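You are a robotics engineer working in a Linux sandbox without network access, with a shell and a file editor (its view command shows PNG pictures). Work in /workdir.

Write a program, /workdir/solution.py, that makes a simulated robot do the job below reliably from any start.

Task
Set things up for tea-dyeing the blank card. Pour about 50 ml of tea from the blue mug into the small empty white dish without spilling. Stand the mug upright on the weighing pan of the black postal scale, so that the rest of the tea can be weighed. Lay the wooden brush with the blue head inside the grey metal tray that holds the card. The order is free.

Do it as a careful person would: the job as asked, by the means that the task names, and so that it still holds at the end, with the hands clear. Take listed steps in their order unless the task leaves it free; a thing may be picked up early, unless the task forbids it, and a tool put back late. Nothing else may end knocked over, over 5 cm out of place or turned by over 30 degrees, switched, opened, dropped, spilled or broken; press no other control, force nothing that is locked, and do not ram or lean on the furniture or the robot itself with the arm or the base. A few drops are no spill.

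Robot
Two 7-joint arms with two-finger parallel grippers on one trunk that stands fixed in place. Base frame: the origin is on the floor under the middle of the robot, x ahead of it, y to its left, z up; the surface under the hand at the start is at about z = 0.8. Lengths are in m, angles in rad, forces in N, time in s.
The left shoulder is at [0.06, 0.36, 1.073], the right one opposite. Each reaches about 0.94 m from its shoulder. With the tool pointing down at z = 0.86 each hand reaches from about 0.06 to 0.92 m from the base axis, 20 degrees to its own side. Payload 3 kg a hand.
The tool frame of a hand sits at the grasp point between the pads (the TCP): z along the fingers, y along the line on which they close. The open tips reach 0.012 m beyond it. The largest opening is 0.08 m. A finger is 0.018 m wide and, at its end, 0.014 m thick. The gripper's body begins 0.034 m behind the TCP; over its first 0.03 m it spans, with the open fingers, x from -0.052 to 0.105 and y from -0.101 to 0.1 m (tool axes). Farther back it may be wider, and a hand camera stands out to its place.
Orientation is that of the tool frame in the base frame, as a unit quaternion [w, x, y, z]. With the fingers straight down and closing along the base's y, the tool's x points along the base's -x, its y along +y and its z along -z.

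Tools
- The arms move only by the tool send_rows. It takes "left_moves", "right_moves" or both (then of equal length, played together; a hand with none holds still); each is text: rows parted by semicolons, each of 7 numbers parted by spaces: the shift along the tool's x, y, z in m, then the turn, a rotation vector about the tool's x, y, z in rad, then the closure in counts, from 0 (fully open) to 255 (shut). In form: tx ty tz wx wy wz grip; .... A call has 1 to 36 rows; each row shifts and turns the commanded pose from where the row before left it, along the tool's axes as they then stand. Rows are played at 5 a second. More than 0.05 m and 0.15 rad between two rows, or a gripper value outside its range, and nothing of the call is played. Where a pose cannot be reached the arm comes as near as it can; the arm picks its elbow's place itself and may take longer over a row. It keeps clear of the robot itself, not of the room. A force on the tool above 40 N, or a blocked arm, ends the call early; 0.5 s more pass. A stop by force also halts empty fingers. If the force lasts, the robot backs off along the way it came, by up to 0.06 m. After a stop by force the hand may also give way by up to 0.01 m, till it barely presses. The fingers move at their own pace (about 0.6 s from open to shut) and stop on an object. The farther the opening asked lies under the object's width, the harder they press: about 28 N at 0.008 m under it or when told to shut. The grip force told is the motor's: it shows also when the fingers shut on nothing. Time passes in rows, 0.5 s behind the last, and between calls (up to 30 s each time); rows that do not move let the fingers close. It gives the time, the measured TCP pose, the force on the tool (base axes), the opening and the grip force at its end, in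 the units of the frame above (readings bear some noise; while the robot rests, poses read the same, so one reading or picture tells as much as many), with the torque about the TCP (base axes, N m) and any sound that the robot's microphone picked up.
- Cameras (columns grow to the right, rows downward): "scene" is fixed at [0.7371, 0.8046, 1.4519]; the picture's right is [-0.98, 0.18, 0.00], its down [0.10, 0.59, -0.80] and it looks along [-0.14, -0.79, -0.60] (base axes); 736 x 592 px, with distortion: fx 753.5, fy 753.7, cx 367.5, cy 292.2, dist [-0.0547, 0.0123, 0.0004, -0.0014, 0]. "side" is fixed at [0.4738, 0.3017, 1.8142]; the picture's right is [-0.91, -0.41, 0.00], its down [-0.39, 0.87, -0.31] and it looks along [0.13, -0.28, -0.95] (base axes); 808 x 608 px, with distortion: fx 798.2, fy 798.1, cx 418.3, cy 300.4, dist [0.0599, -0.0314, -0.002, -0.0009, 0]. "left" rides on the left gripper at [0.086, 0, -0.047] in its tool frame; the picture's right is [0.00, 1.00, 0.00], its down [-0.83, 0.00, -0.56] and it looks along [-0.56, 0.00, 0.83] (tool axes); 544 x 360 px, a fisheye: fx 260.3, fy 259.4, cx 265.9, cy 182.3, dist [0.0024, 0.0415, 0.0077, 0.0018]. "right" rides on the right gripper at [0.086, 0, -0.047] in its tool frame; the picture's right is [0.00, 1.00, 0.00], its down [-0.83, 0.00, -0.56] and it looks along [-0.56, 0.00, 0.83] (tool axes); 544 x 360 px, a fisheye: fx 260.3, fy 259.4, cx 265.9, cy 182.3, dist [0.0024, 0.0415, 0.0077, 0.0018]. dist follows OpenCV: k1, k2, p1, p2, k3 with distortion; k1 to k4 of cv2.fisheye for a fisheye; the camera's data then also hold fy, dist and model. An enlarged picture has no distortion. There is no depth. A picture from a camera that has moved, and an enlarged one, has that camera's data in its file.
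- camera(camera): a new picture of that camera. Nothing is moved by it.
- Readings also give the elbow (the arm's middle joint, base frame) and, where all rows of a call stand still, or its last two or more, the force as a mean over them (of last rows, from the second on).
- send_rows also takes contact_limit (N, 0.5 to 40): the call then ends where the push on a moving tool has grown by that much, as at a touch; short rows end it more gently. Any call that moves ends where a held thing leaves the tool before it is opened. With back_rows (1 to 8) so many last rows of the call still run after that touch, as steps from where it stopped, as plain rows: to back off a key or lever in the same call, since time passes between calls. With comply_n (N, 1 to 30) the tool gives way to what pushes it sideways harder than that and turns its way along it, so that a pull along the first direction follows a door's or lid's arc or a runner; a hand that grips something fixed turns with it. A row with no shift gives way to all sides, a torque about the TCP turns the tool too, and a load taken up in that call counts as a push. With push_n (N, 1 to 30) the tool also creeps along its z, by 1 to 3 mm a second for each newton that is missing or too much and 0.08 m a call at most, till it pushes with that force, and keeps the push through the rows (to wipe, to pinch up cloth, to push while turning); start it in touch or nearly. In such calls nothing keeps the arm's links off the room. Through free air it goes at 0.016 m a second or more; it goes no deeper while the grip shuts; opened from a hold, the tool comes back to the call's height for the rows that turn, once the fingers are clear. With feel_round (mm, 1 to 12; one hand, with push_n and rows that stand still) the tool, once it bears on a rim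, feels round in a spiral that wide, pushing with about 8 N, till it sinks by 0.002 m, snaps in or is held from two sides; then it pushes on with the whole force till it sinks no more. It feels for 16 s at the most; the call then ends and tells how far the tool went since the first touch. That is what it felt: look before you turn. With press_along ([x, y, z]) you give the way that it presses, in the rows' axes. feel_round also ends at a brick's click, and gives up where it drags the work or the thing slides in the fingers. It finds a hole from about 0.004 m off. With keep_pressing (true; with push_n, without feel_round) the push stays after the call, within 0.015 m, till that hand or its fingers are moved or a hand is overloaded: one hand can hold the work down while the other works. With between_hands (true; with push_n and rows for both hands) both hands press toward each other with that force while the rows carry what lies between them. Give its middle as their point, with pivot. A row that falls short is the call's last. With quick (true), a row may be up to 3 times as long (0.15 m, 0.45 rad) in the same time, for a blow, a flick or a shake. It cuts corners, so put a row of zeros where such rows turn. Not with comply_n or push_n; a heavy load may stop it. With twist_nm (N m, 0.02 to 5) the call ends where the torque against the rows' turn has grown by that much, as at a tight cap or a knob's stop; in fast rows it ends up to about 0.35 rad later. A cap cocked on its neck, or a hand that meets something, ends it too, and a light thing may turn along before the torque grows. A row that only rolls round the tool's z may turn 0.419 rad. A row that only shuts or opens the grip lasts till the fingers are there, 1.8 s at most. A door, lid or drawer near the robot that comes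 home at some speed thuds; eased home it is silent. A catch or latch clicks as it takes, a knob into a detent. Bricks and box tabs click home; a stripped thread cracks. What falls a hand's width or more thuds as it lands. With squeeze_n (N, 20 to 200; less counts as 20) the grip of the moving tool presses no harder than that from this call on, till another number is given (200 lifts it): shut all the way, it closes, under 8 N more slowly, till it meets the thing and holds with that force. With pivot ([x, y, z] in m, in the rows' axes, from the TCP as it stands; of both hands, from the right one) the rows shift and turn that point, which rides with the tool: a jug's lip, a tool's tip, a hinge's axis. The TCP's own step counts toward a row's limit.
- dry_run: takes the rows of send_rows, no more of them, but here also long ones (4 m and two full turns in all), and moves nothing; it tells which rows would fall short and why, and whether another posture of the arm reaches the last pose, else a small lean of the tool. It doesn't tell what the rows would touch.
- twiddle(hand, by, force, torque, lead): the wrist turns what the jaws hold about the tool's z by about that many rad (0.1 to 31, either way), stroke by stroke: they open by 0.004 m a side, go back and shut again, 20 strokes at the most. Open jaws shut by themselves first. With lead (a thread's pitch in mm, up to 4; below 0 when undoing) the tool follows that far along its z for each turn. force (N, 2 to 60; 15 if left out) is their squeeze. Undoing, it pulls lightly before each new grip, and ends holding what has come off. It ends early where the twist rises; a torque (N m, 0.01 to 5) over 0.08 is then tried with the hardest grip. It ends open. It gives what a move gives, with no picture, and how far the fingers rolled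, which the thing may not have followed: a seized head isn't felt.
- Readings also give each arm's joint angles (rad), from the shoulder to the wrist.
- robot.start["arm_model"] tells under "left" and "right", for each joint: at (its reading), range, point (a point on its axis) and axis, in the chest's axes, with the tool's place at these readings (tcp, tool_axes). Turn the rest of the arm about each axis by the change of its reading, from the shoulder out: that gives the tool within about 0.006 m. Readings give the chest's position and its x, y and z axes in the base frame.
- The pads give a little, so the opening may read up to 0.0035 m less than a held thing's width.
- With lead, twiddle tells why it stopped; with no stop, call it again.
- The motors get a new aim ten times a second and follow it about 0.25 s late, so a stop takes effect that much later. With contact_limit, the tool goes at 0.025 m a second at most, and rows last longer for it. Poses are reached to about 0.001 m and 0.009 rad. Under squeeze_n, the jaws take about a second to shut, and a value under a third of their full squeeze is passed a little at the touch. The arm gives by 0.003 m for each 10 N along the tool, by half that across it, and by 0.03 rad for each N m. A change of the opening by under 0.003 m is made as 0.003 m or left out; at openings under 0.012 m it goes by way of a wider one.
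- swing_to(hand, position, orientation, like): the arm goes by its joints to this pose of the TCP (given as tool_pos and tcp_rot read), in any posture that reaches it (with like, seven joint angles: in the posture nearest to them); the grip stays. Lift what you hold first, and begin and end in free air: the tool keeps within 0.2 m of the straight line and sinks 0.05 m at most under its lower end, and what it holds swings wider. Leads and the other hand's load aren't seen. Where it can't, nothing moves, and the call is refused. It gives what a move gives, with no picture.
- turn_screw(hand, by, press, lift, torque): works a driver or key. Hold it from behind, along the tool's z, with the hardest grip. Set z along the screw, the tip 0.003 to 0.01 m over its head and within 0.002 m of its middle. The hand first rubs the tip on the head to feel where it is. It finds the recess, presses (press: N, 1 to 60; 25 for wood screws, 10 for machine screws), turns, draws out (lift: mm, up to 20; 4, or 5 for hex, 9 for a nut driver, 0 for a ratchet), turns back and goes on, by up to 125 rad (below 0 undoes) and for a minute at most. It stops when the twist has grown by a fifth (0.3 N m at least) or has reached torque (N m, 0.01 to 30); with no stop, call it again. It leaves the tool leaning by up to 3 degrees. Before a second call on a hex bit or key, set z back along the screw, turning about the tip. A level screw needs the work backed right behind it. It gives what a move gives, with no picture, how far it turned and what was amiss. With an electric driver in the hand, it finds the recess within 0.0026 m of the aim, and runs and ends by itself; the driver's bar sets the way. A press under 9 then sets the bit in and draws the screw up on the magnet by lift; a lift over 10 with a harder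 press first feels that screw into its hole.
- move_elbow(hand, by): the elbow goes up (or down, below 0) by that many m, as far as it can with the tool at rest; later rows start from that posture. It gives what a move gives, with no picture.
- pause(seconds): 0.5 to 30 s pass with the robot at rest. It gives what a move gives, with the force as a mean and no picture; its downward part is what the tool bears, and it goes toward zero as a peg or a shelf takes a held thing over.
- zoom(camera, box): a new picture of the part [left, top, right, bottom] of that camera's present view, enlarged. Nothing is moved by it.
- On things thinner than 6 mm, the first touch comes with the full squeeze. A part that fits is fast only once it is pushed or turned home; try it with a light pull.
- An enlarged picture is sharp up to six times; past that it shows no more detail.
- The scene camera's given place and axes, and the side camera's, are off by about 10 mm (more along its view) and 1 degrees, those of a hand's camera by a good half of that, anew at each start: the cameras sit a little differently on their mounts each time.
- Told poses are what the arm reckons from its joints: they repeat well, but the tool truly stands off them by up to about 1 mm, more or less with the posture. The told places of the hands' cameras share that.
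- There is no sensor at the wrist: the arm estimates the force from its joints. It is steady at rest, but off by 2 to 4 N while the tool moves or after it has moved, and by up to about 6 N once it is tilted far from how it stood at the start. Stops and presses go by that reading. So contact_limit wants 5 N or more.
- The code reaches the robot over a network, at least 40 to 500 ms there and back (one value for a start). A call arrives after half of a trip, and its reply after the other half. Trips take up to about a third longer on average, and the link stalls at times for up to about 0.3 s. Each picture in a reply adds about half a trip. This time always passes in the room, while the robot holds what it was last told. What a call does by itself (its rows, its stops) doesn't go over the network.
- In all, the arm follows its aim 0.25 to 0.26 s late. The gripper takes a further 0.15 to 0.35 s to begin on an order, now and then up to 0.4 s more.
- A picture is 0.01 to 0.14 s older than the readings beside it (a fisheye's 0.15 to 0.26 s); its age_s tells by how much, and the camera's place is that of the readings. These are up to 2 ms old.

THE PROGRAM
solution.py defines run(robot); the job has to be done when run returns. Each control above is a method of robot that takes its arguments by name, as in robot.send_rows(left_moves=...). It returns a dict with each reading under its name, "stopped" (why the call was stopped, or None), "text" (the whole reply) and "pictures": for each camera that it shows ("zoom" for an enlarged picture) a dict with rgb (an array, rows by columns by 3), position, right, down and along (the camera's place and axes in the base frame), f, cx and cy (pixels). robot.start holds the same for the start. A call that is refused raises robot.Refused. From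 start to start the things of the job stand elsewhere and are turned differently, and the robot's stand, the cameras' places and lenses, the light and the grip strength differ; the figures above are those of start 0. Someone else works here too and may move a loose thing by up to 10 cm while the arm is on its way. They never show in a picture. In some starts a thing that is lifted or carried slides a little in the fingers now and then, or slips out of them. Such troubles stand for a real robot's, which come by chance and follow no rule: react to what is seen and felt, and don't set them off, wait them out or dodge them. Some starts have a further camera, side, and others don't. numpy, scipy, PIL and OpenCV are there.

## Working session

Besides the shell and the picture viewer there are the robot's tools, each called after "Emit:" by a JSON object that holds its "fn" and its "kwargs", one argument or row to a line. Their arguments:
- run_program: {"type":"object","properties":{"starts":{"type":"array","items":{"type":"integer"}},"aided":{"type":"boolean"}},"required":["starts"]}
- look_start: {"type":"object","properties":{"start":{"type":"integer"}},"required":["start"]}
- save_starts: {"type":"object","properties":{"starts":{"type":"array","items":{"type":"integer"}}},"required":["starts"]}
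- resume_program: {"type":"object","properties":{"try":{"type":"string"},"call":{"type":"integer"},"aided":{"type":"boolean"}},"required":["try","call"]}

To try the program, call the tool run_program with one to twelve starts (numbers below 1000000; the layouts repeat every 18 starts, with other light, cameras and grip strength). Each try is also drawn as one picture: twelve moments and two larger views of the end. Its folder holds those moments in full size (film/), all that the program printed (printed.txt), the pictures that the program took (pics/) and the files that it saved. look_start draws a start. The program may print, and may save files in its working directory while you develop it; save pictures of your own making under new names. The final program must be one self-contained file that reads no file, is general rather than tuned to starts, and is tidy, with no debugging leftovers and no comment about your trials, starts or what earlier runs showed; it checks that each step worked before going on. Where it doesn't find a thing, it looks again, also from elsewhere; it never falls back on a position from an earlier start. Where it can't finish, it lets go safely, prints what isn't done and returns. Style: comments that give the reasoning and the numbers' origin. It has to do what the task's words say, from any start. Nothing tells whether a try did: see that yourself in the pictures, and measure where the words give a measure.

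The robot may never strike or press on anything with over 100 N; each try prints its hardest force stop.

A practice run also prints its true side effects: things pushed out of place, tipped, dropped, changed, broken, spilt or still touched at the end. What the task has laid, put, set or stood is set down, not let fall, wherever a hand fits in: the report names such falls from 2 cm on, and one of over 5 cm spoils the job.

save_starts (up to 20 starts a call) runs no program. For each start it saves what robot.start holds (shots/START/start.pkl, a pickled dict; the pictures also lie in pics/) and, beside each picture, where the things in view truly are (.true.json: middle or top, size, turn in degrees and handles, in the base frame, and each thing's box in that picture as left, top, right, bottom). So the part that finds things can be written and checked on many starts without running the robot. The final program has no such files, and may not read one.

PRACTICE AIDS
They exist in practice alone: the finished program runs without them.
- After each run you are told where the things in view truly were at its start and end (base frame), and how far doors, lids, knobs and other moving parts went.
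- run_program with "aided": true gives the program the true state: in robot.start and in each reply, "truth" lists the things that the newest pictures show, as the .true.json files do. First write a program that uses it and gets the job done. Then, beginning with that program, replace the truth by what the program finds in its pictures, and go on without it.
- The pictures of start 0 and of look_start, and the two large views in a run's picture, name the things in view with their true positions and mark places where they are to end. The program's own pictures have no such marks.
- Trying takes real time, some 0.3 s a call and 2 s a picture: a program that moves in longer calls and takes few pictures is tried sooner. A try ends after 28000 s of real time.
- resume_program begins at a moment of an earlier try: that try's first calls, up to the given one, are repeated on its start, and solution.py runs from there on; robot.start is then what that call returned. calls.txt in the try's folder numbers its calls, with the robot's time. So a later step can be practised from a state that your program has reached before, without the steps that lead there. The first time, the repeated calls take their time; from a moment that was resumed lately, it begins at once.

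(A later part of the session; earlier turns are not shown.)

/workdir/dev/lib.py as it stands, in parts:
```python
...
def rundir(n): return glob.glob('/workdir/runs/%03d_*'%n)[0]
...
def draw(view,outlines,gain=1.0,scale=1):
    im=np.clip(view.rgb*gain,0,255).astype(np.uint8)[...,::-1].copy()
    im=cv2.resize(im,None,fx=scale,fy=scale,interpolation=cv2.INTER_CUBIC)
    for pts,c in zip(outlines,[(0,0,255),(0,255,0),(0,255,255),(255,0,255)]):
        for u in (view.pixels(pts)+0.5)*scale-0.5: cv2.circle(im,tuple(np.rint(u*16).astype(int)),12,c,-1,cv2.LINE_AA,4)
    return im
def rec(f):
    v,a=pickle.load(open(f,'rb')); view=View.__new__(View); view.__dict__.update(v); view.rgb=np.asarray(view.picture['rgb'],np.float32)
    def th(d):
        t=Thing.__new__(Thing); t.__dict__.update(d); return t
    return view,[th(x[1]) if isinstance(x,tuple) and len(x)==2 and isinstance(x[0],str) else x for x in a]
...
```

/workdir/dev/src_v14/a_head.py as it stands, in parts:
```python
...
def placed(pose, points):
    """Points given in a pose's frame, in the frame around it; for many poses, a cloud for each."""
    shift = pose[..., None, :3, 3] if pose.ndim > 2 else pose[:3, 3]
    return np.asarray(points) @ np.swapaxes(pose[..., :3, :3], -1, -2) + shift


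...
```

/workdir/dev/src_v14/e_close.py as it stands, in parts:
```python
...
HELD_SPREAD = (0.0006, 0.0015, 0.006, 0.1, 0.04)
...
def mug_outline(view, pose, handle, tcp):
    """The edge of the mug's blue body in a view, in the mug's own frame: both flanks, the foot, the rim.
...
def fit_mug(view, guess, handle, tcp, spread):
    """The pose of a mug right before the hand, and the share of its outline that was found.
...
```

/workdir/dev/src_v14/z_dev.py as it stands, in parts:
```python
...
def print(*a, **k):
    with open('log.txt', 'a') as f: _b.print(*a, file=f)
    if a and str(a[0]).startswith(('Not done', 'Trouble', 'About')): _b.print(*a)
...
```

View /workdir/dev/m.png

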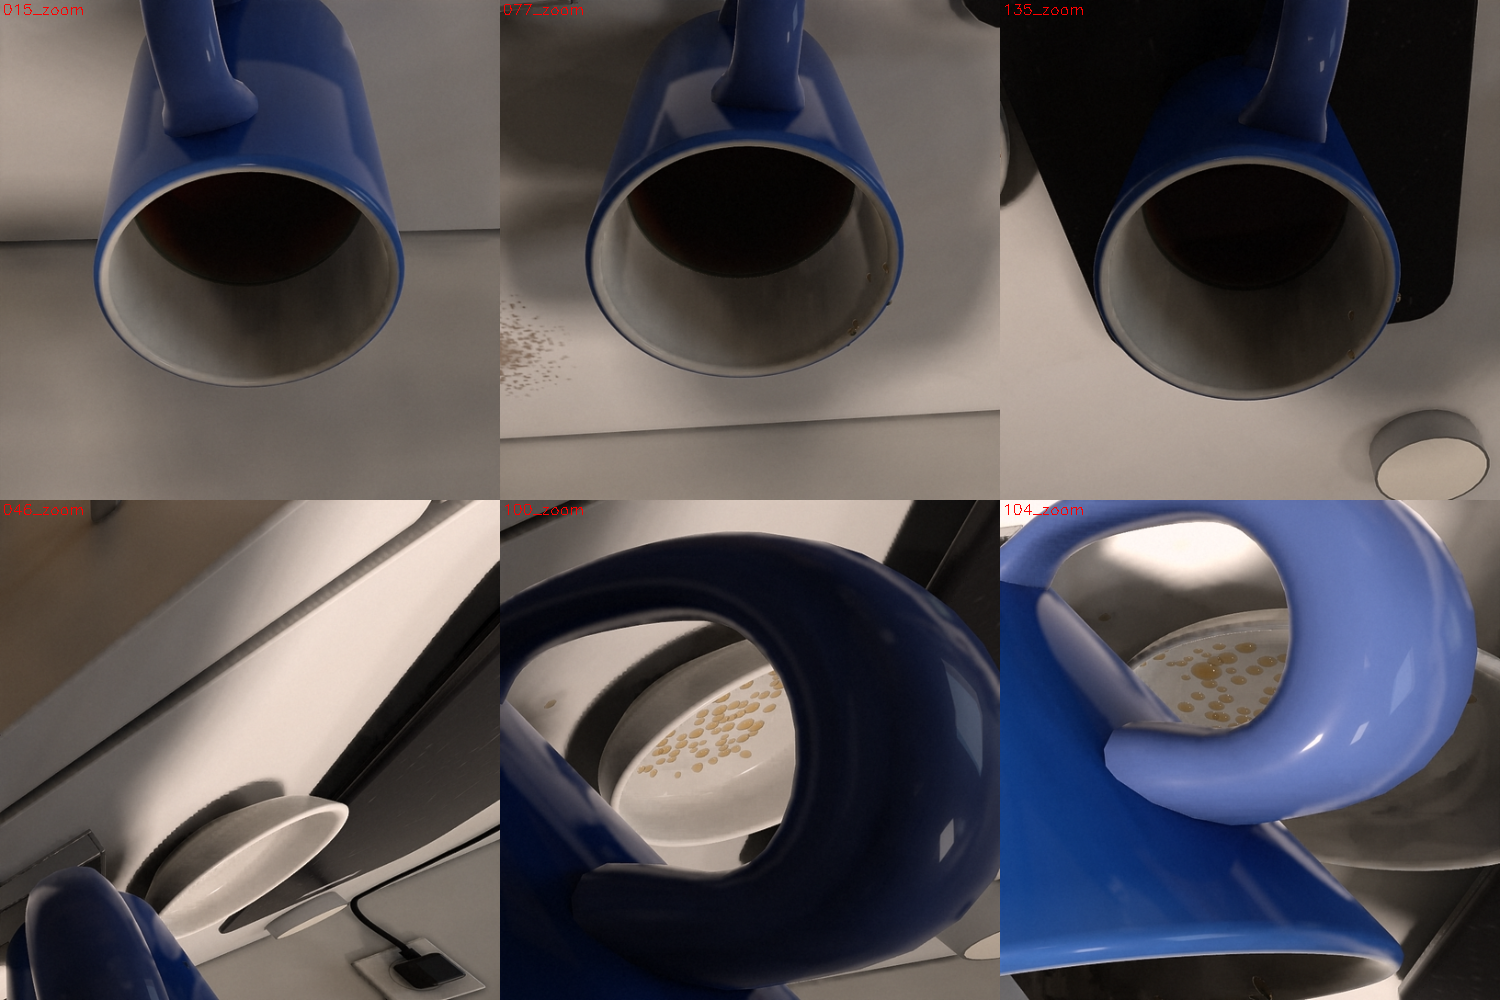

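```bash
cd /workdir/dev; ./build.sh "DEVOPT.update(record=True,display=True,skip='BrushJob')"; cat src/j_run.py
```

```text
2087 /workdir/solution.py

# ------------------------------------------------------------------ the whole job

def attempt(step, *arguments):
    """Do a step. However it fails, the program goes on, since a load may still have to be set down."""
    try:
        step(*arguments)
    except Exception as trouble:
        print(f"{type(trouble).__name__}: {trouble}")
        if not isinstance(trouble, Trouble): import traceback; print("Trouble", traceback.format_exc())  #DEV


def run(robot):
    np.set_printoptions(suppress=True, linewidth=200, legacy="1.25")  #DEV
    room = Room(robot)
    jobs = left = [TeaJob(room), BrushJob(room)]
    jobs = left = [job for job in jobs if type(job).__name__ not in DEVOPT.get("skip", "")]  #DEV
    for _ in range(3):
        for job in left:
            attempt(job.do)
            attempt(job.let_go)
        # Someone else works here too, so all is looked over at the end, and put right if need be.
        attempt(room.survey, "mug", "scale", "brush", "tray")
        left = [job for job in jobs if job.undone()]
        if not left:
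            break
    for arm in room.arms:
        attempt(room.rest, arm)
    print("elbows", DEVOPT["leftout"], DEVOPT["rightout"])  #DEV
    for job in left:
        print("Not done:", "; ".join(job.undone()))
```

Emit:
{"fn": "run_program", "kwargs": {
  "starts": [16216]
}}

```text
start 16216: the program ran to its end; ended at 139 s after 103 calls; force stops 0; side effects: none; picture: runs/069_start16216/film.png
truly, at the start (base frame, m): mug middle [0.86, 0.109, 0.847], turned -168.0 degrees; dye dish middle [0.58, 0.124, 0.815], turned -90.0 degrees; postal scale pan top [0.628, 0.264, 0.818], turned -90.0 degrees; paste brush middle [0.815, -0.101, 0.806], turned -143.0 degrees; dyeing tray top [0.61, -0.056, 0.802], turned -90.0 degrees; postal scale tare button middle [0.524, 0.209, 0.819], slid to -0.0 (shut 0.0, open 0.002); postal scale middle [0.61, 0.264, 0.809], turned -90.0 degrees; dyeing tray middle [0.61, -0.056, 0.807], turned -90.0 degrees; blank dyeing card middle [0.61, -0.056, 0.802], turned -87.0 degrees; sponge middle [0.59, -0.35, 0.816]; spray bottle trigger middle [0.83, -0.276, 0.98], turned to -0.0 degrees (shut 0.0, open 20.0); wax pellet middle [0.629, 0.401, 0.805], turned -39.0 degrees; wax pellet middle [0.651, 0.404, 0.805], turned 29.0 degrees; wax pellet middle [0.631, 0.423, 0.805], turned -56.0 degrees; wax pellet middle [0.669, 0.406, 0.805], turned 97.0 degrees; wax pellet middle [0.649, 0.424, 0.805], turned 12.0 degrees
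truly, at the end (base frame, m): mug middle [0.619, 0.256, 0.865], turned -174.0 degrees; dye dish middle [0.58, 0.124, 0.815], turned -90.0 degrees; postal scale pan top [0.628, 0.264, 0.818], turned -90.0 degrees; paste brush middle [0.815, -0.101, 0.806], turned -143.0 degrees; dyeing tray top [0.605, -0.054, 0.802], turned -89.0 degrees; bee seal die middle [0.55, 0.51, 0.844], turned -90.0 degrees; sponge middle [0.59, -0.35, 0.816]; stone tile middle [0.56, 0.62, 0.804], turned -90.0 degrees; wax pellet middle [0.631, 0.423, 0.805], turned -56.0 degrees; wax pellet middle [0.633, 0.442, 0.805], turned -73.0 degrees; wax pellet middle [0.634, 0.457, 0.805], turned -90.0 degrees; wax pellet middle [0.629, 0.401, 0.805], turned -39.0 degrees; postal scale tare button middle [0.524, 0.209, 0.819], slid to -0.0 (shut 0.0, open 0.002); wax pellet middle [0.647, 0.454, 0.805], turned -22.0 degrees; wax pellet middle [0.647, 0.439, 0.805], turned -5.0 degrees; wax pellet middle [0.649, 0.424, 0.805], turned 12.0 degrees
truly, parts that move: postal scale tare button slides from 0 (shut) to 2 (open) mm: -0 at the start, -0 to -0 on the way, -0 at the end; spray bottle trigger turns from 0 (shut) to 20 (open) degrees: -0 at the start, -0 to -0 on the way, -0 at the end; right supply cupboard door turns from 0 (shut) to 108 (open) degrees: 0 at the start, 0 to 0 on the way, 0 at the end
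```

```bash
cd /workdir; cat runs/069_start16216/log.txt; ls runs/069_start16216/
```

```text
dish [0.579 0.125 0.83 ] 0.72 0.46 1.0
wall 0.930 scale (0.606 0.262 1) tray (0.606 -0.058 -90) dish (0.579 0.125 0) mug (0.878 0.112 0) brush (0.817 -0.099 -142) ['purple(0.820 -0.311 0)', 'green(0.587 -0.350 0)', 'red(0.650 0.424 0)', 'tin(0.836 0.338 0)']
dish [0.57  0.122 0.83 ] 0.72 0.18 1.0
dish [0.581 0.127 0.83 ] 0.84 0.35 1.0
pinch left 0.87 [0.868 0.075 0.879] [ 0.38 -0.1  -0.92] True
again mug (array([0.8826, 0.1129, 0.895 ]), -168, 0.88)
rim [0.88   0.1129 0.8947] 1.0
level 0.0395 0.067
volume 181.0 poured 0.0
pinch left 0.55 [0.87  0.076 0.879] [ 0.38 -0.1  -0.92] True
mugfit [-0.5  1.4  0.7] [-0.  -0.2] 45 0.8
mugfit [-0.2  1.  -0.4] [-0.1  0.1] 16 0.62
pinched 0.0058
mugfit [-0.7 -3.1 -3.5] [ 1.6 -3.3] 25 0.48
leg 36.7 0.0 [0.87  0.076 0.894] 0.0058
stopped left 39.6 stopped in row 12 (left hand): the force on the tool changed by as much as was asked; the commanded pose now lies on the row's line, as far along as t [0.8702 0.0763 0.8813] [0.4, 1.2, -2.7]
set [0.8799 0.1132 0.8961] [0.4, 1.2, -2.7] 0.0058
again mug (array([0.8838, 0.1103, 0.895 ]), -172, 0.88)
rim [0.8833 0.109  0.8949] 1.0
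level 0.0395 0.071
volume 181.0 poured 0.0
pinch left 0.65 [0.873 0.072 0.881] [ 0.42 -0.11 -0.9 ] True
mugfit [-0.7  1.1  0.6] [0.1 0. ] 44 0.77
mugfit [-0.3  1.3 -0.8] [-0. -0.] 14 0.86
pinched 0.0061
mugfit [-1.2 -0.5  7.9] [10.6 -0.6] 13 0.69
  held 55.0 [-37.7   0.1 -23.5] [-2.  12.7] 0.0061
leg 57.8 0.059 [0.833 0.034 0.885] 0.0061
mugfit [-0.2 -0.4 -1.2] [0.2 0. ] 20 0.55
  held 57.8 [-37.5   0.6 -22.2] [0.1 0.6] 0.0061
leg 59.8 0.059 [0.78  0.003 0.886] 0.0061
mugfit [-0.6 -0.7  0. ] [ 0.9 -0.4] 18 0.83
  held 59.8 [-36.9   1.3 -22.3] [0.6 0.4] 0.0061
leg 61.9 0.059 [ 0.725 -0.016  0.9  ] 0.0061
mugfit [-0.1 -0.2 -0.6] [-0.6 -0.4] 22 0.59
  held 61.9 [-36.8   1.5 -21.7] [ 0.2 -0.7] 0.0061
leg 63.8 0.052 [ 0.673 -0.026  0.901] 0.0061
mugfit [ 0.  -0.6  1.8] [1.1 1.4] 17 0.76
  held 63.8 [-36.8   2.2 -21.5] [0.6 1.1] 0.0061
leg 65.7 0.052 [ 0.621 -0.026  0.901] 0.0061
mugfit [0.  0.2 1.6] [-0.3  0.3] 22 0.77
  held 65.7 [-36.8   2.  -21. ] [-0.2 -0. ] 0.0061
leg 67.5 0.052 [ 0.568 -0.019  0.9  ] 0.0061
mugfit [0.1 2.2 3.3] [0.  2.5] 17 0.82
  held 67.5 [-36.9  -0.2 -22.3] [-0.5 -1.8] 0.0061
leg 69.4 0.052 [ 0.519 -0.006  0.9  ] 0.0061
mugfit [-0.1 -0.2  2.8] [1.2 2.1] 13 0.85
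  held 69.4 [-36.8   0.  -23.1] [-0.1  1.1] 0.0061
dish [0.581 0.118 0.83 ] 0.51 0.28 0.32
mugfit [-0.   0.9  1. ] [10.  -2.6] 10 0.9
  held 73.7 [-36.8  -0.8 -24.2] [-37.6   1.5] 0.0061
dish [0.59 0.12 0.83] 0.36 0.2 0.27
dish [0.579 0.126 0.83 ] 0.86 0.44 0.81
pour 73.7 [42.  60.2  0.2]
mugfit [-0.6 -0.7  2.3] [2.9 1.5] 13 0.69
  held 83.0 [-36.2  -0.1 -20.5] [ 0.5 -3.4] 0.0061
leg 85.1 0.0 [ 0.52  -0.006  0.899] 0.0061
mugfit [ 0.1 -0.6  1.3] [0.3 2.4] 14 0.86
  held 85.1 [-36.3   0.5 -21.9] [-0.6  0.7] 0.0061
leg 87.0 0.044 [ 0.562 -0.001  0.916] 0.0061
mugfit [ 0.3 -0.3 -0.1] [-0.1  0.1] 17 0.88
  held 87.0 [-36.7   0.8 -21.8] [-0.1 -0.4] 0.0061
leg 89.0 0.059 [0.621 0.014 0.903] 0.0061
mugfit [-0.1 -0.4 -0.4] [0.3 0.2] 19 0.79
  held 89.0 [-36.6   1.2 -21.4] [-0.   0.3] 0.0061
leg 91.1 0.059 [0.67  0.045 0.901] 0.006
mugfit [ 0.4 -0.6  0.7] [1.9 0.8] 13 0.77
  held 91.1 [-37.    1.8 -18.1] [-0.8 -0. ] 0.006
leg 93.2 0.059 [0.689 0.097 0.907] 0.006
mugfit [-0.3 -1.2 -2.9] [-1.  -1.1] 17 0.71
  held 93.2 [-36.7   3.  -15.2] [ 1. -1.] 0.006
leg 95.4 0.052 [0.674 0.144 0.911] 0.006
mugfit [ 0.  -0.  -1.8] [-2.1  0.5] 19 0.74
  held 95.4 [-36.7   3.  -15.4] [-0.3 -0.1] 0.006
leg 97.3 0.052 [0.647 0.188 0.91 ] 0.006
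mugfit [0.7 1.4 1.9] [-2.5  2.9] 16 0.69
  held 97.3 [-37.4   1.6 -17.4] [-0.8 -0.7] 0.006
leg 99.1 0.052 [0.616 0.226 0.908] 0.006
mugfit [-0.3 -0.8  0.1] [ 1.2 -0. ] 13 0.85
  held 99.1 [-37.1   2.4 -17.5] [-0.1  1.4] 0.006
there [0.006 0.002 0.   ] 0.63 [0.05  0.002 0.   ] 0.64
stopped left 101.5 stopped in row 5 (left hand): the force on the tool changed by as much as was asked; the commanded pose now lies on the row's line, as far along as th [0.6155 0.2259 0.9053] [-1.3, -0.9, -5.4]
set [0.625  0.2619 0.9226] [-1.3, -0.9, -5.4] 0.006
elbow left 107.5 -0.565 -0.565 [0.168, 0.2872, 1.3728] None
again mug (array([0.6388, 0.2596, 0.913 ]), -172, 0.87)
rim [0.6387 0.2574 0.9126] 1.0
level 0.0555 0.051
volume 121.9 poured 59.1
elbow left 112.0 -1.246 -1.105 [0.161, 0.2899, 1.376] None
again scale (array([0.608, 0.264, 0.818]), 0, 0.79)
elbow left 117.5 -0.974 -0.374 [0.0781, 0.3839, 1.3979] None
wall 0.930 scale (0.606 0.260 1) tray (0.600 -0.056 -89) dish None mug (0.638 0.257 -172) brush (0.817 -0.099 -142) ['purple(0.821 -0.313 0)', 'green(0.587 -0.349 0)', 'red(0.648 0.425 0)', 'tin(0.836 0.338 0)']
elbows 0.4561 0.4021
calls.txt
display1.png
film
film.png
log.txt
pics
printed.txt
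rec01_confirm_dish.pkl
rec02_confirm_dish.pkl
rec03_confirm_dish.pkl
rec04_fit_rim.pkl
rec05_tea_depth.pkl
rec06_fit_mug.pkl
rec07_fit_mug.pkl
rec08_fit_mug.pkl
rec09_fit_rim.pkl
rec10_tea_depth.pkl
rec11_fit_mug.pkl
rec12_fit_mug.pkl
rec13_fit_mug.pkl
rec14_fit_mug.pkl
rec15_fit_mug.pkl
rec16_fit_mug.pkl
rec17_fit_mug.pkl
rec18_fit_mug.pkl
rec19_fit_mug.pkl
rec20_fit_mug.pkl
rec21_confirm_dish.pkl
rec22_fit_mug.pkl
rec23_confirm_dish.pkl
rec24_confirm_dish.pkl
rec25_fit_mug.pkl
rec26_fit_mug.pkl
rec27_fit_mug.pkl
rec28_fit_mug.pkl
rec29_fit_mug.pkl
rec30_fit_mug.pkl
rec31_fit_mug.pkl
rec32_fit_mug.pkl
rec33_fit_mug.pkl
rec34_still_there.pkl
rec35_fit_rim.pkl
rec36_tea_depth.pkl
solution.py
```

```bash
cd /workdir/dev; cat > t40.py <<'E'
from lib import *
n=int(sys.argv[1]); ids=[int(a) for a in sys.argv[2:]]
ims=[]
for i in ids:
    f=glob.glob(rundir(n)+'/rec%02d_fit_mug.pkl'%i)[0]
    view,(guess,handle,tcp,spread)=rec(f)
    if tuple(spread)==HELD_SPREAD: spread=HELD_SPREAD
    seen,found=fit_mug(view,guess,handle,tcp,spread)
    o=mug_outline(view,guess,handle,tcp)
    im=draw(view,[placed(guess,o[0]),placed(seen,o[0])],1.5)
    cv2.putText(im,'%d %.2f h%.0f'%(i,found,np.degrees(handle)),(2,14),0,0.5,(0,0,255),1); ims.append(im)
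while len(ims)%3: ims.append(ims[0]*0)
cv2.imwrite('m.png',np.vstack([np.hstack(ims[i:i+3]) for i in range(0,len(ims),3)]))
E
python3 t40.py 69 7 8 12 13 14 18 20 22 25; cat src/b_view.py; cat src/a_head.py
```

```text
# ------------------------------------------------------------------ pictures

class View:
    """A camera's picture. `hiding` lists clouds of points that block the sight. For a hand's
    camera, `mount` is its shift and turn off its told place, and `opening` that of the fingers."""

    def __init__(self, picture, hiding=(), mount=np.zeros(6), opening=None):
        self.picture, self.hiding, self.mount, self.opening = picture, hiding, mount, opening
        self.rgb = np.asarray(picture["rgb"], np.float32)
        axes = np.array([picture["right"], picture["down"], picture["along"]], float).T
        axes = Rotation.from_matrix(axes).as_matrix()
        self.position = np.array(picture["position"], float) + axes @ mount[:3]
        self.axes = axes @ turn(mount[3:])
        self.focal = np.array([picture["f"], picture.get("fy", picture["f"])], float)
        self.centre = np.array([picture["cx"], picture["cy"]], float)
        self.fisheye = picture.get("model") == "fisheye"

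    def pixels(self, points):
        local = (np.asarray(points, float) - self.position) @ self.axes
        if self.fisheye:
            across = np.hypot(local[..., 0], local[..., 1]) + 1e-12
            angle = np.arctan2(across, local[..., 2])
            bent = angle * np.polyval([*self.picture["dist"][3::-1], 1.0], angle ** 2)
            flat = local[..., :2] * (bent / across)[..., None]
        else:
            flat = local[..., :2] / np.maximum(local[..., 2:], 1e-4)
        return flat * self.focal + self.centre

    def shows(self, pixels, margin=2):
        rows, columns = self.rgb.shape[:2]
        return ((pixels >= margin) & (pixels <= np.array([columns, rows]) - 1 - margin)).all(-1)

    def zoom(self, robot, camera, place, radius):
        """An enlarged picture of what lies within `radius` of a place; None if that is out of view."""
        middle = self.pixels(place)
        half = self.focal[0] * radius / np.linalg.norm(place - self.position)
        box = np.clip([middle - half, middle + half], 0, self.rgb.shape[1::-1]).astype(int)
        if np.ptp(box, axis=0).min() < half:
            return None
        picture = robot.zoom(camera=camera, box=box.ravel().tolist())["pictures"]["zoom"]
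        return View(picture, self.hiding, self.mount, self.opening)

    def shadow(self, clouds):
        """An image that is 1 where the convex hulls of these clouds of points cover it."""
        covered = np.zeros(self.rgb.shape[:2], np.float32)
        for points in clouds:
            corners = np.clip(np.rint(self.pixels(points)), -5000, 5000).astype(np.int32)
            cv2.fillConvexPoly(covered, cv2.convexHull(corners), 1.0)
        return covered

    def brightness(self):
        """Log brightness: a step in it means the same in shade and in full light."""
        return np.log(self.rgb.mean(-1) + 12.0)

    def balanced(self):
        """The picture with the light's colour cast taken out."""
        rgb = cv2.GaussianBlur(self.rgb, (0, 0), 0.6)
        logs = np.log(rgb + 8.0)
        level = logs.mean(-1)
        # The room is white and grey for the most part; burnt-out pixels no longer show the cast.
        plain = (level > np.percentile(level, 40)) & (self.rgb.max(-1) < 250) & (np.ptp(logs, axis=-1) < 0.4)
        cast = np.median((logs - level[..., None])[plain], 0) if plain.any() else 0.0
        return np.exp(logs - cast) - 8.0

    def blueness(self):
        return self.balanced[..., 2] - self.balanced[..., 0]

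    def colours(self):
        """Images that are 1 where a pixel has that colour, by the ratios of red, green and blue."""
        red, green, blue = np.moveaxis(np.log(self.balanced + 8.0), -1, 0)
        # In full light the wood washes out toward a pale yellow.
        glare = np.clip((self.rgb[..., 0] - 200) / 55, 0, 1)
        masks = {"blue": (blue - red > 0.33) & (green - red > 0.0) & (blue - green > 0.15),
                 "wood": (red - blue > 0.5 - 0.2 * glare) & (red - green > 0.15 - 0.11 * glare) & (green - blue > 0.2),
                 "purple": (blue - green > 0.35) & (red - green > 0.15),
                 "green": (green - red > 0.25) & (green - blue > 0.2),
                 "red": (red - green > 0.5) & (np.abs(green - blue) < 0.25)}
        return {name: mask.astype(np.float32) for name, mask in masks.items()}


def sample(image, pixels):
    """The image's values at an array of pixel places (of any shape)."""
    at = [pixels[..., 1], pixels[..., 0]]
    if image.ndim == 2:
        return ndimage.map_coordinates(image, at, order=1, mode="nearest")
    return np.stack([sample(image[..., k], pixels) for k in range(image.shape[2])], -1)


def outline_in_picture(view, outline):
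    """An outline is (points, tangents, outward). Gives its pixels and outward unit normals."""
    points, tangents, outward = outline
    pixels = view.pixels(points)
    along = unit(view.pixels(points + 1e-4 * tangents) - pixels)
    normals = np.stack([along[..., 1], -along[..., 0]], -1)
    side = ((view.pixels(points + 1e-4 * outward) - pixels) * normals).sum(-1)
    return pixels, normals * np.where(side < 0, -1.0, 1.0)[..., None]


def fit_outline(view, image, model, start, spread, reaches, floor, polarity=1):
    """Fit model(parameters) -> outline to the edges of an image.

    Each round looks `reach` pixels to either side of every outline point for the steepest step
    (rising outward with polarity 1, of either sign with 0) and solves for the parameters, which
    are held near `start` within `spread`. Gives them, and for each point whether it lies on a
    step of at least `floor` a pixel.
    """
    start, spread = np.array(start, float), np.array(spread, float)
    found = start.copy()
    for reach in reaches:
        pixels, normals = outline_in_picture(view, model(found))
        offsets = np.arange(-reach - 1, reach + 1.01, 0.5)
        profile = sample(image, pixels[:, None] + offsets[:, None] * normals[:, None])
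        slope = np.gradient(profile, 0.5, axis=1)
        slope = np.abs(slope) if polarity == 0 else polarity * slope
        slope = ndimage.gaussian_filter1d(slope, 1.0, axis=1, mode="nearest")
        best = slope[:, 1:-1].argmax(1) + 1
        before, peak, after = (slope[np.arange(len(best)), best + k] for k in (-1, 0, 1))
        fraction = np.clip(0.5 * (after - before) / np.maximum(2 * peak - before - after, 1e-9), -1, 1)
        edges = pixels + (offsets[best] + 0.5 * fraction)[:, None] * normals
        usable = (peak > floor) & view.shows(edges)

        def misfit(scaled):
            return ((view.pixels(model(start + scaled * spread)[0]) - edges) * normals).sum(-1)

        def residuals(scaled, width=max(0.5, reach / 4)):
            # Cauchy weighting of the edges alone: stray edges count little, the prior in full.
            off = misfit(scaled)[usable]
            return np.r_[np.sign(off) * 2 * width * np.sqrt(np.log1p((off / width) ** 2)), scaled]

        scaled = least_squares(residuals, (found - start) / spread, max_nfev=15).x
        found = start + scaled * spread
    return found, usable & (np.abs(misfit(scaled)) < max(1.0, reaches[-1] / 2))


"""Set things up for tea-dyeing: pour 50 ml of tea, stand the mug on the scale, lay the brush in the tray.

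The hands' cameras map the counter, and each thing is found again from close by before it is touched.
The tea's level, seen in the mug, gives the tilt for the pour, and afterwards tells how much has gone.
The things' sizes were measured on the things themselves; their places always come from the pictures.
Lengths are in m and angles in rad, in the base frame unless a comment names another.
"""
import functools
import itertools

import cv2
import numpy as np
from scipy import ndimage
from scipy.optimize import least_squares
from scipy.spatial.transform import Rotation

UP = np.array([0.0, 0.0, 1.0])


def turn(rotvec):
    return Rotation.from_rotvec(rotvec).as_matrix()


def heading(angle):
    """The level unit vector(s) at an angle from the base's x."""
    angle = np.asarray(angle, float)
    return np.stack([np.cos(angle), np.sin(angle), np.zeros_like(angle)], -1)


def wrap(angle):
    return (angle + np.pi) % (2 * np.pi) - np.pi


def unit(vectors):
    return vectors / np.maximum(np.linalg.norm(vectors, axis=-1, keepdims=True), 1e-12)


def frame(position, rotation=np.eye(3)):
    """A pose as a 4 by 4 matrix; many positions or rotations give many poses."""
    pose = np.zeros(np.broadcast_shapes(np.shape(position)[:-1], np.shape(rotation)[:-2]) + (4, 4))
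    pose[..., :3, :3], pose[..., :3, 3], pose[..., 3, 3] = rotation, position, 1.0
    return pose


def level_pose(position, yaw):
    return frame(position, np.stack([heading(yaw), heading(yaw + np.pi / 2), 0 * heading(yaw) + UP], -1))


def placed(pose, points):
    """Points given in a pose's frame, in the frame around it; for many poses, a cloud for each."""
    shift = pose[..., None, :3, 3] if pose.ndim > 2 else pose[:3, 3]
    return np.asarray(points) @ np.swapaxes(pose[..., :3, :3], -1, -2) + shift


def raised(pose, height):
    return frame(height * UP) @ pose


def bearing(vector):
    return np.arctan2(vector[1], vector[0])


def level_distance(first, second):
    return np.linalg.norm(np.subtract(first, second)[..., :2], axis=-1)


class Trouble(Exception):
    """A step that can't be finished."""
```

View /workdir/dev/m.png

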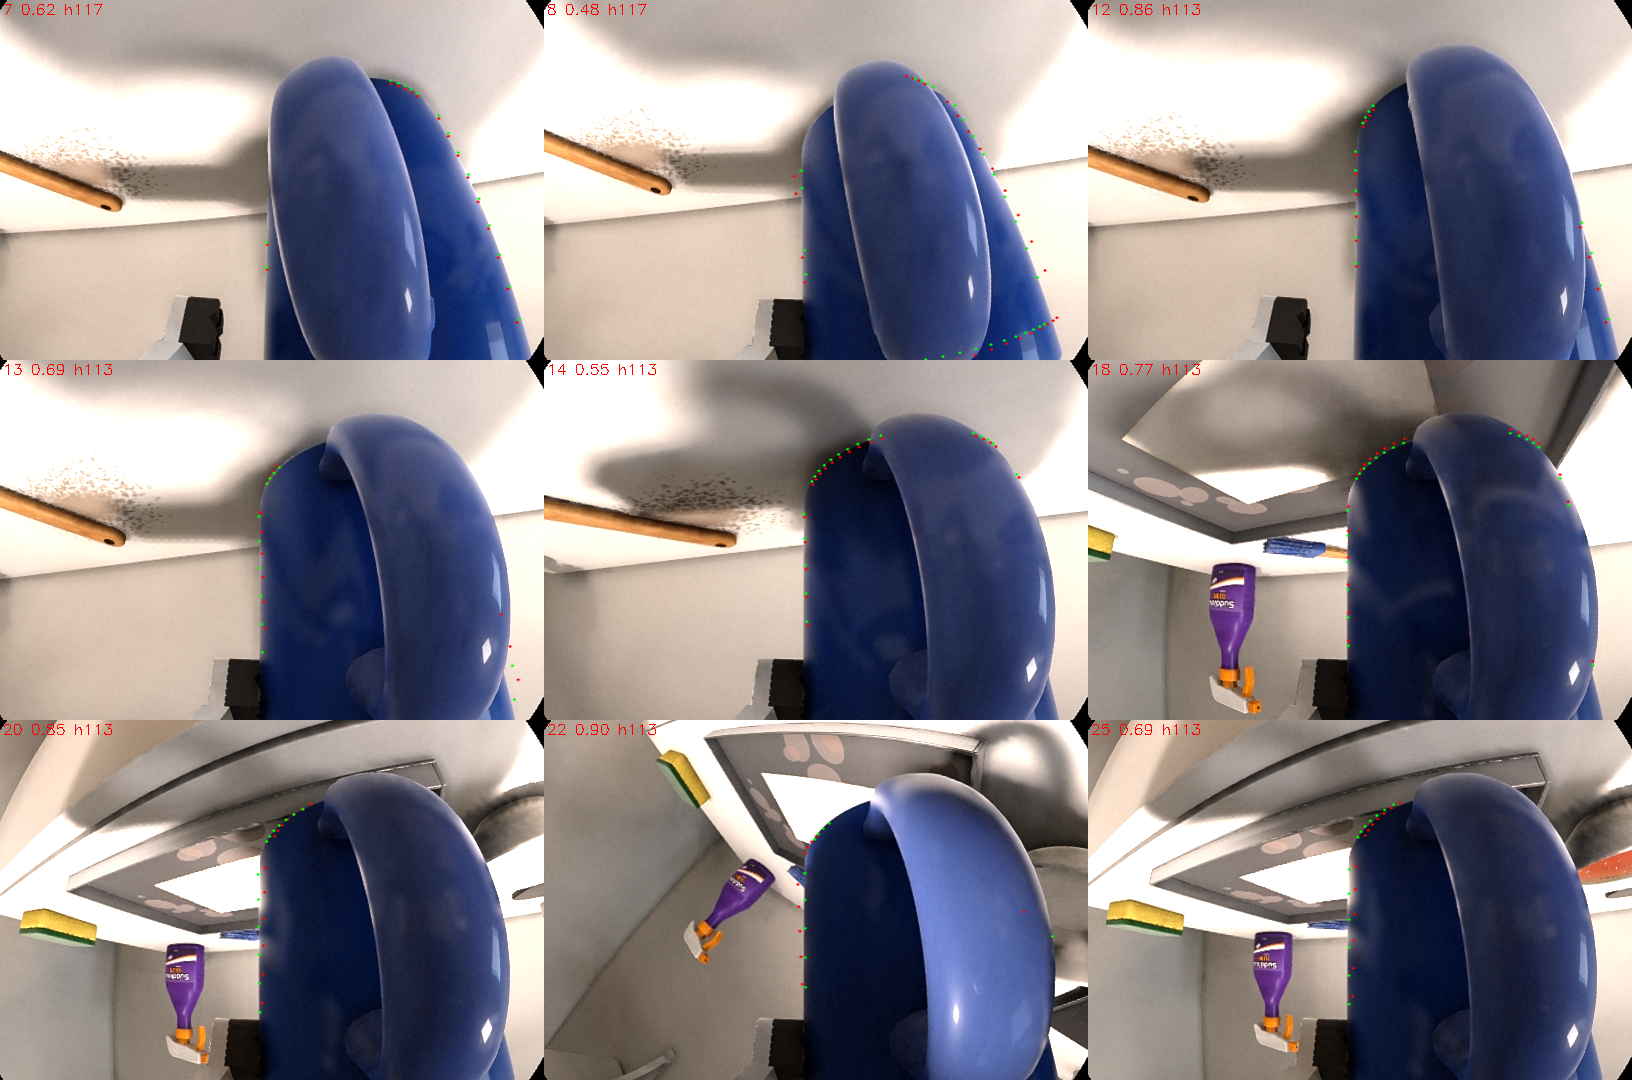

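```bash
cd /workdir/dev; cat fake.py; cat t12.py; echo ------; cat t13.py; sed -n 1,60p src/d_find.py
```

```text
from lib import *
import common, t5
class Fake:
    Refused=RuntimeError
    def __init__(self,start): self.start=start
def make_room(i):
    T=t5.truth(i); start=common.load(i)[0]
    Arm.view_of=lambda self,p: None
    room=Room(Fake(start)); room.make_way=lambda arm: None
    for a in room.arms: a.can_play=lambda poses: True
    c=lambda n: np.array(T[n]['centre'])
    T.setdefault('spray bottle',{'centre':{15:(0.776,-0.35,0.9),16:(0.83,-0.307,0.9)}.get(i)})
    room.wall=c('sponge')[0]+0.34
    room.scale=Thing((*c('postal scale')[:2],0.818),0.0,SCALE_SIZE)
    room.tray=Thing((*c('dyeing tray')[:2],0.814),np.radians(T['dyeing tray']['yaw']),TRAY_SIZE) if 'centre' in T['dyeing tray'] else None
    room.dish=Thing((*c('dye dish')[:2],0.83),radius=DISH_RADIUS)
    room.mug=Thing(room.scale.place+[0.018,0,0.095],radius=MUG_RADIUS)
    b=T['paste brush']; room.brush=Thing((*b['centre'][:2],0.808),np.radians(b['yaw']),(BRUSH_LENGTH,BRUSH_WIDTH))
    room.bystanders={'purple':[Thing((*c('spray bottle')[:2],0.8),radius=0.055,top=1.03)],'green':[Thing((*c('sponge')[:2],0.8),radius=0.058,top=0.833)]}
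    if 'paste tin' in T: room.bystanders['tin']=[Thing((*c('paste tin')[:2],0.822),radius=TIN_RADIUS)]
    return room,T
def moved(room,rng):
    b=room.brush
    for _ in range(200):
        a=rng.uniform(0,2*np.pi); t=Thing(b.place+rng.uniform(0.05,0.10)*heading(a),b.yaw+rng.normal()*0.05,b.size)
        pts=placed(t.pose(),BRUSH); pts[:,2]=0.801
        if room.clearance(pts,b)>-0.002: return t
    return b
from fake import *
from multiprocessing import Pool
import time
def one(i):
    room,T=make_room(i); rng=np.random.default_rng(i); out=[]
    for a in room.arms: a.pose=tool_pose((0.5,0.17*a.side,1.1),0,0)
    m=T['mug']; y0=np.radians(m['yaw']); p0=np.array([*m['centre'][:2],0.895])-0.019*heading(y0)
    n=0
    while n<14:
        yaw=rng.uniform(-np.pi,np.pi)
        p=p0+rng.uniform(0,0.10)*heading(rng.uniform(0,7))
        room.mug=None
        pts=placed(level_pose(p,yaw),np.vstack(mug_points(0.0)))
        if room.clearance(pts)<0.003: continue
        n+=1
        room.mug=Thing(p,yaw,radius=MUG_RADIUS)
        job=TeaJob(room); job.volume=180
        try:
            arm,g,h,k=job.plan_pinch(); out.append((arm.name[0] if k else arm.name[0].upper())+'%d'%round(10*np.arccos(-g[2,2])))
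        except Trouble: out.append('X(w%.0f x%.0f y%.0f h%.0f)'%(1000*(room.wall-p[0]),1000*p[0],1000*p[1],np.degrees(yaw)))
    return '%2d '%i+' '.join(out)
t=time.time()
with Pool(8) as p:
    for l in p.map(one,range(18)): P(l)
P(time.time()-t)
------
from fake import *
from multiprocessing import Pool
import time
def one(a):
    i,w,y=a
    room,T=make_room(i); out=[]; room.wall-=0.003
    room.brush=None
    for a in room.arms: a.pose=tool_pose((0.5,0.17*a.side,1.1),0,0)
    for d in range(0,360,15):
        yaw=np.radians(d); p=np.array([room.wall+0.003-w,y,0.895])
        if p[0]+0.077*np.cos(yaw)>room.wall+0.003: out.append('..'); continue
        room.mug=Thing(p,yaw,radius=MUG_RADIUS)
        job=TeaJob(room); job.volume=180
        try:
            arm,g,h,k=job.plan_pinch(); out.append((arm.name[0] if k else arm.name[0].upper())+'%d'%round(10*np.arccos(-g[2,2])))
        except Trouble: out.append('XX')
    return '%2d w%.3f y%5.2f '%(i,w,y)+' '.join(out)
t=time.time()
P(' '*17+' '.join('%2d'%(d//10) for d in range(0,360,15)))
with Pool(8) as p:
    for l in p.map(one,[(i,w,y) for i in (16,4) for w in (0.048,0.056,0.07) for y in (0.2,0.05,-0.15)]): P(l)
P(time.time()-t)
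# ------------------------------------------------------------------ the things (sizes in m)

COUNTER_Z = 0.8
COUNTER_DEPTH = 0.45
MUG_HEIGHT, MUG_RADIUS, MUG_BODY, MUG_FOOT = 0.095, 0.040, 0.039, 0.037
MUG_DEPTH, MUG_BORE = 0.0885, 0.0343
MUG_GLAZE = 0.0382          # radius at which the blue glaze meets the white on top of the rim
# The middle line of the handle: distance from the mug's axis, height over its foot.
MUG_HANDLE = np.array([(0.047, 0.081), (0.056, 0.081), (0.065, 0.074), (0.071, 0.060),
                       (0.069, 0.046), (0.060, 0.033), (0.049, 0.026)])
DISH_HEIGHT, DISH_RADIUS = 0.030, 0.042
DISH_RIDGE = 0.0412         # radius of the top of its rim
TIN_HEIGHT, TIN_RADIUS = 0.022, 0.035
SCALE_SIZE, SCALE_HEIGHT = (0.22, 0.17), 0.018
SCALE_DISPLAY, SCALE_PAN = -0.086, 0.018    # their middles along the scale's length
TRAY_SIZE, TRAY_HEIGHT = (0.24, 0.18), 0.014
BRUSH_LENGTH, BRUSH_WIDTH, BRUSH_HEAD, BRUSH_THICKNESS = 0.206, 0.036, 0.058, 0.008
# Along the brush from its middle: its ends, where the head begins, and half the handle's width.
BRUSH_TAIL, BRUSH_NECK, BRUSH_TIP = -BRUSH_LENGTH / 2, BRUSH_LENGTH / 2 - BRUSH_HEAD, BRUSH_LENGTH / 2
BRUSH_HANDLE = np.array([(-0.095, 0.0082), (-0.045, 0.0075), (-0.015, 0.0075), (0.005, 0.0085), (0.025, 0.0102),
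                         (0.04, 0.0118)])


class Thing:
    """Where something stands: `place` (x, y, z), its `yaw`, and whatever else was measured.

    To the hands it is a block: a rectangle of `size`, grown by `radius`, that ends at `top`.
    `lean` is the rotation that tilts it off the upright.
    """

    def __init__(self, place, yaw=0.0, size=(0.0, 0.0), radius=0.0, top=None, lean=np.eye(3), **more):
        self.place, self.yaw, self.lean = np.array(place, float), float(yaw), lean
        self.size, self.radius = np.array(size, float), radius
        self.top = self.place[2] if top is None else top
        self.__dict__.update(more)

    def pose(self):
        return frame(self.place, self.lean @ turn(self.yaw * UP))

    def local(self, points):
        """Points in the thing's own axes."""
        return (np.asarray(points) - self.place) @ self.pose()[:3, :3]

    def beside(self, points):
        """How far points are outside the thing, seen from above."""
        local = np.abs(self.local(points))
        along, across = local[..., 0] - self.size[0] / 2, local[..., 1] - self.size[1] / 2
        return (np.hypot(np.maximum(along, 0), np.maximum(across, 0))
                + np.minimum(np.maximum(along, across), 0) - self.radius)

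    def gaps(self, points):
        return np.maximum(self.beside(points), points[..., 2] - self.top)


class Survey:
    """Pictures laid over one another as a map of the counter, or of its part `around` a thing."""

    def __init__(self, views, around=None, reach=0.28, cell=0.002):
        low, high = (0.30, -0.62), (1.04, 0.66)
        if around is not None:
```

```bash
cd /workdir; python3 - <<'E'
import glob,re,collections,numpy as np
S=collections.defaultdict(list)
for f in sorted(glob.glob('runs/0[3-9]*/log.txt')):
    run=f.split('/')[1]; st=int(run.split('start')[1])
    L=open(f).read().split('\n'); ns=[];zs=[]
    for a,b in zip(L,L[1:]):
        if a.startswith('mugfit') and b.startswith('  held'):
            ns.append(int(a.split()[-2]))
            zs.append(float(re.search(r'\[([^\]]*)\]',b).group(1).split()[2]))
    if ns: S[st%18].append((run,int(np.median(ns)),min(ns),round(min(zs),0),round(max(zs),0)))
for k in sorted(S): print(k,[(r[:3],*x) for r,*x in S[k]][-7:])
E
```

```text
0 [('033', 47, 41, -15.0, -2.0), ('043', 40, 39, -17.0, -13.0), ('044', 44, 43, -17.0, -16.0), ('053', 37, 37, -16.0, -15.0), ('053', 41, 40, -17.0, -14.0), ('063', 52, 42, -17.0, -15.0), ('064', 51, 41, -17.0, -14.0)]
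1 [('030', 51, 51, -16.0, -15.0), ('032', 51, 49, -17.0, -16.0), ('033', 46, 40, -16.0, -12.0), ('044', 51, 46, -16.0, -14.0), ('063', 50, 41, -17.0, -12.0)]
2 [('030', 41, 40, -18.0, -14.0), ('033', 42, 41, -17.0, -14.0), ('043', 53, 40, -18.0, -10.0), ('044', 47, 44, -17.0, -17.0), ('062', 54, 50, -17.0, -16.0), ('063', 42, 41, -17.0, -15.0), ('065', 55, 50, -17.0, -16.0)]
3 [('030', 50, 49, -16.0, -15.0), ('033', 49, 49, -16.0, -15.0), ('044', 54, 53, -16.0, -14.0), ('062', 53, 52, -15.0, -3.0), ('062', 53, 50, -15.0, -13.0), ('065', 54, 53, -16.0, -11.0), ('065', 50, 50, -16.0, 2.0)]
4 [('033', 40, 38, -17.0, -16.0), ('039', 23, 20, -18.0, -17.0), ('040', 22, 19, -17.0, -15.0), ('044', 45, 44, -17.0, -12.0), ('063', 18, 18, -18.0, -18.0), ('064', 46, 19, -17.0, -14.0), ('065', 23, 18, -18.0, -14.0)]
5 [('030', 50, 49, -15.0, -14.0), ('033', 49, 49, -15.0, -13.0), ('039', 51, 50, -16.0, -14.0), ('043', 50, 49, -15.0, -12.0), ('044', 50, 49, -15.0, -12.0), ('063', 54, 46, -16.0, -12.0), ('065', 51, 50, -16.0, -14.0)]
6 [('030', 46, 46, -16.0, -16.0), ('032', 40, 39, -16.0, -14.0), ('033', 46, 45, -16.0, -15.0), ('044', 41, 37, -15.0, -14.0), ('062', 44, 43, -17.0, -13.0), ('065', 47, 45, -17.0, -14.0)]
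7 [('030', 50, 49, -15.0, -14.0), ('033', 51, 51, -16.0, -15.0), ('044', 51, 50, -15.0, -12.0), ('063', 52, 52, -16.0, -16.0), ('064', 54, 48, -18.0, -14.0)]
8 [('030', 51, 49, -16.0, -0.0), ('033', 52, 51, -15.0, -13.0), ('043', 52, 50, -16.0, -9.0), ('044', 49, 48, -16.0, -16.0), ('062', 52, 49, -16.0, 7.0), ('063', 51, 50, -17.0, -13.0), ('065', 52, 52, -16.0, -15.0)]
9 [('031', 51, 51, -15.0, -14.0), ('032', 55, 50, -17.0, -16.0), ('033', 52, 51, -16.0, -12.0), ('051', 43, 42, -15.0, -13.0)]
10 [('031', 52, 51, -15.0, -10.0), ('033', 50, 49, -15.0, -13.0), ('051', 53, 51, -16.0, -14.0), ('058', 51, 51, -14.0, -14.0), ('063', 55, 47, -18.0, -10.0), ('064', 53, 53, -16.0, -16.0)]
11 [('031', 51, 50, -16.0, -12.0), ('033', 52, 51, -17.0, -15.0), ('051', 51, 50, -15.0, -14.0), ('064', 52, 40, -20.0, 6.0), ('065', 52, 51, -15.0, -13.0)]
12 [('031', 41, 40, -14.0, -13.0), ('032', 41, 40, -16.0, -15.0), ('043', 40, 40, -17.0, -16.0), ('051', 41, 40, -17.0, -16.0)]
13 [('031', 53, 51, -15.0, -13.0), ('039', 52, 52, -16.0, -13.0), ('043', 51, 50, -14.0, -13.0), ('051', 52, 52, -16.0, -14.0), ('064', 54, 45, -16.0, -6.0)]
14 [('031', 52, 51, -15.0, -13.0), ('032', 52, 51, -17.0, -16.0), ('043', 52, 51, -16.0, -15.0), ('051', 53, 51, -18.0, -12.0), ('064', 55, 51, -16.0, -15.0)]
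15 [('031', 40, 40, -17.0, -16.0), ('039', 39, 39, -17.0, -15.0), ('043', 27, 21, -16.0, -10.0), ('051', 40, 30, -18.0, -13.0)]
16 [('031', 27, 25, -16.0, -15.0), ('043', 26, 25, -18.0, -14.0), ('051', 41, 40, -14.0, -14.0), ('064', 48, 40, -16.0, -14.0), ('069', 17, 10, -24.0, -15.0)]
17 [('031', 49, 48, -16.0, -15.0), ('032', 50, 49, -15.0, -14.0), ('043', 50, 49, -16.0, -15.0), ('051', 43, 43, -16.0, -15.0)]
```

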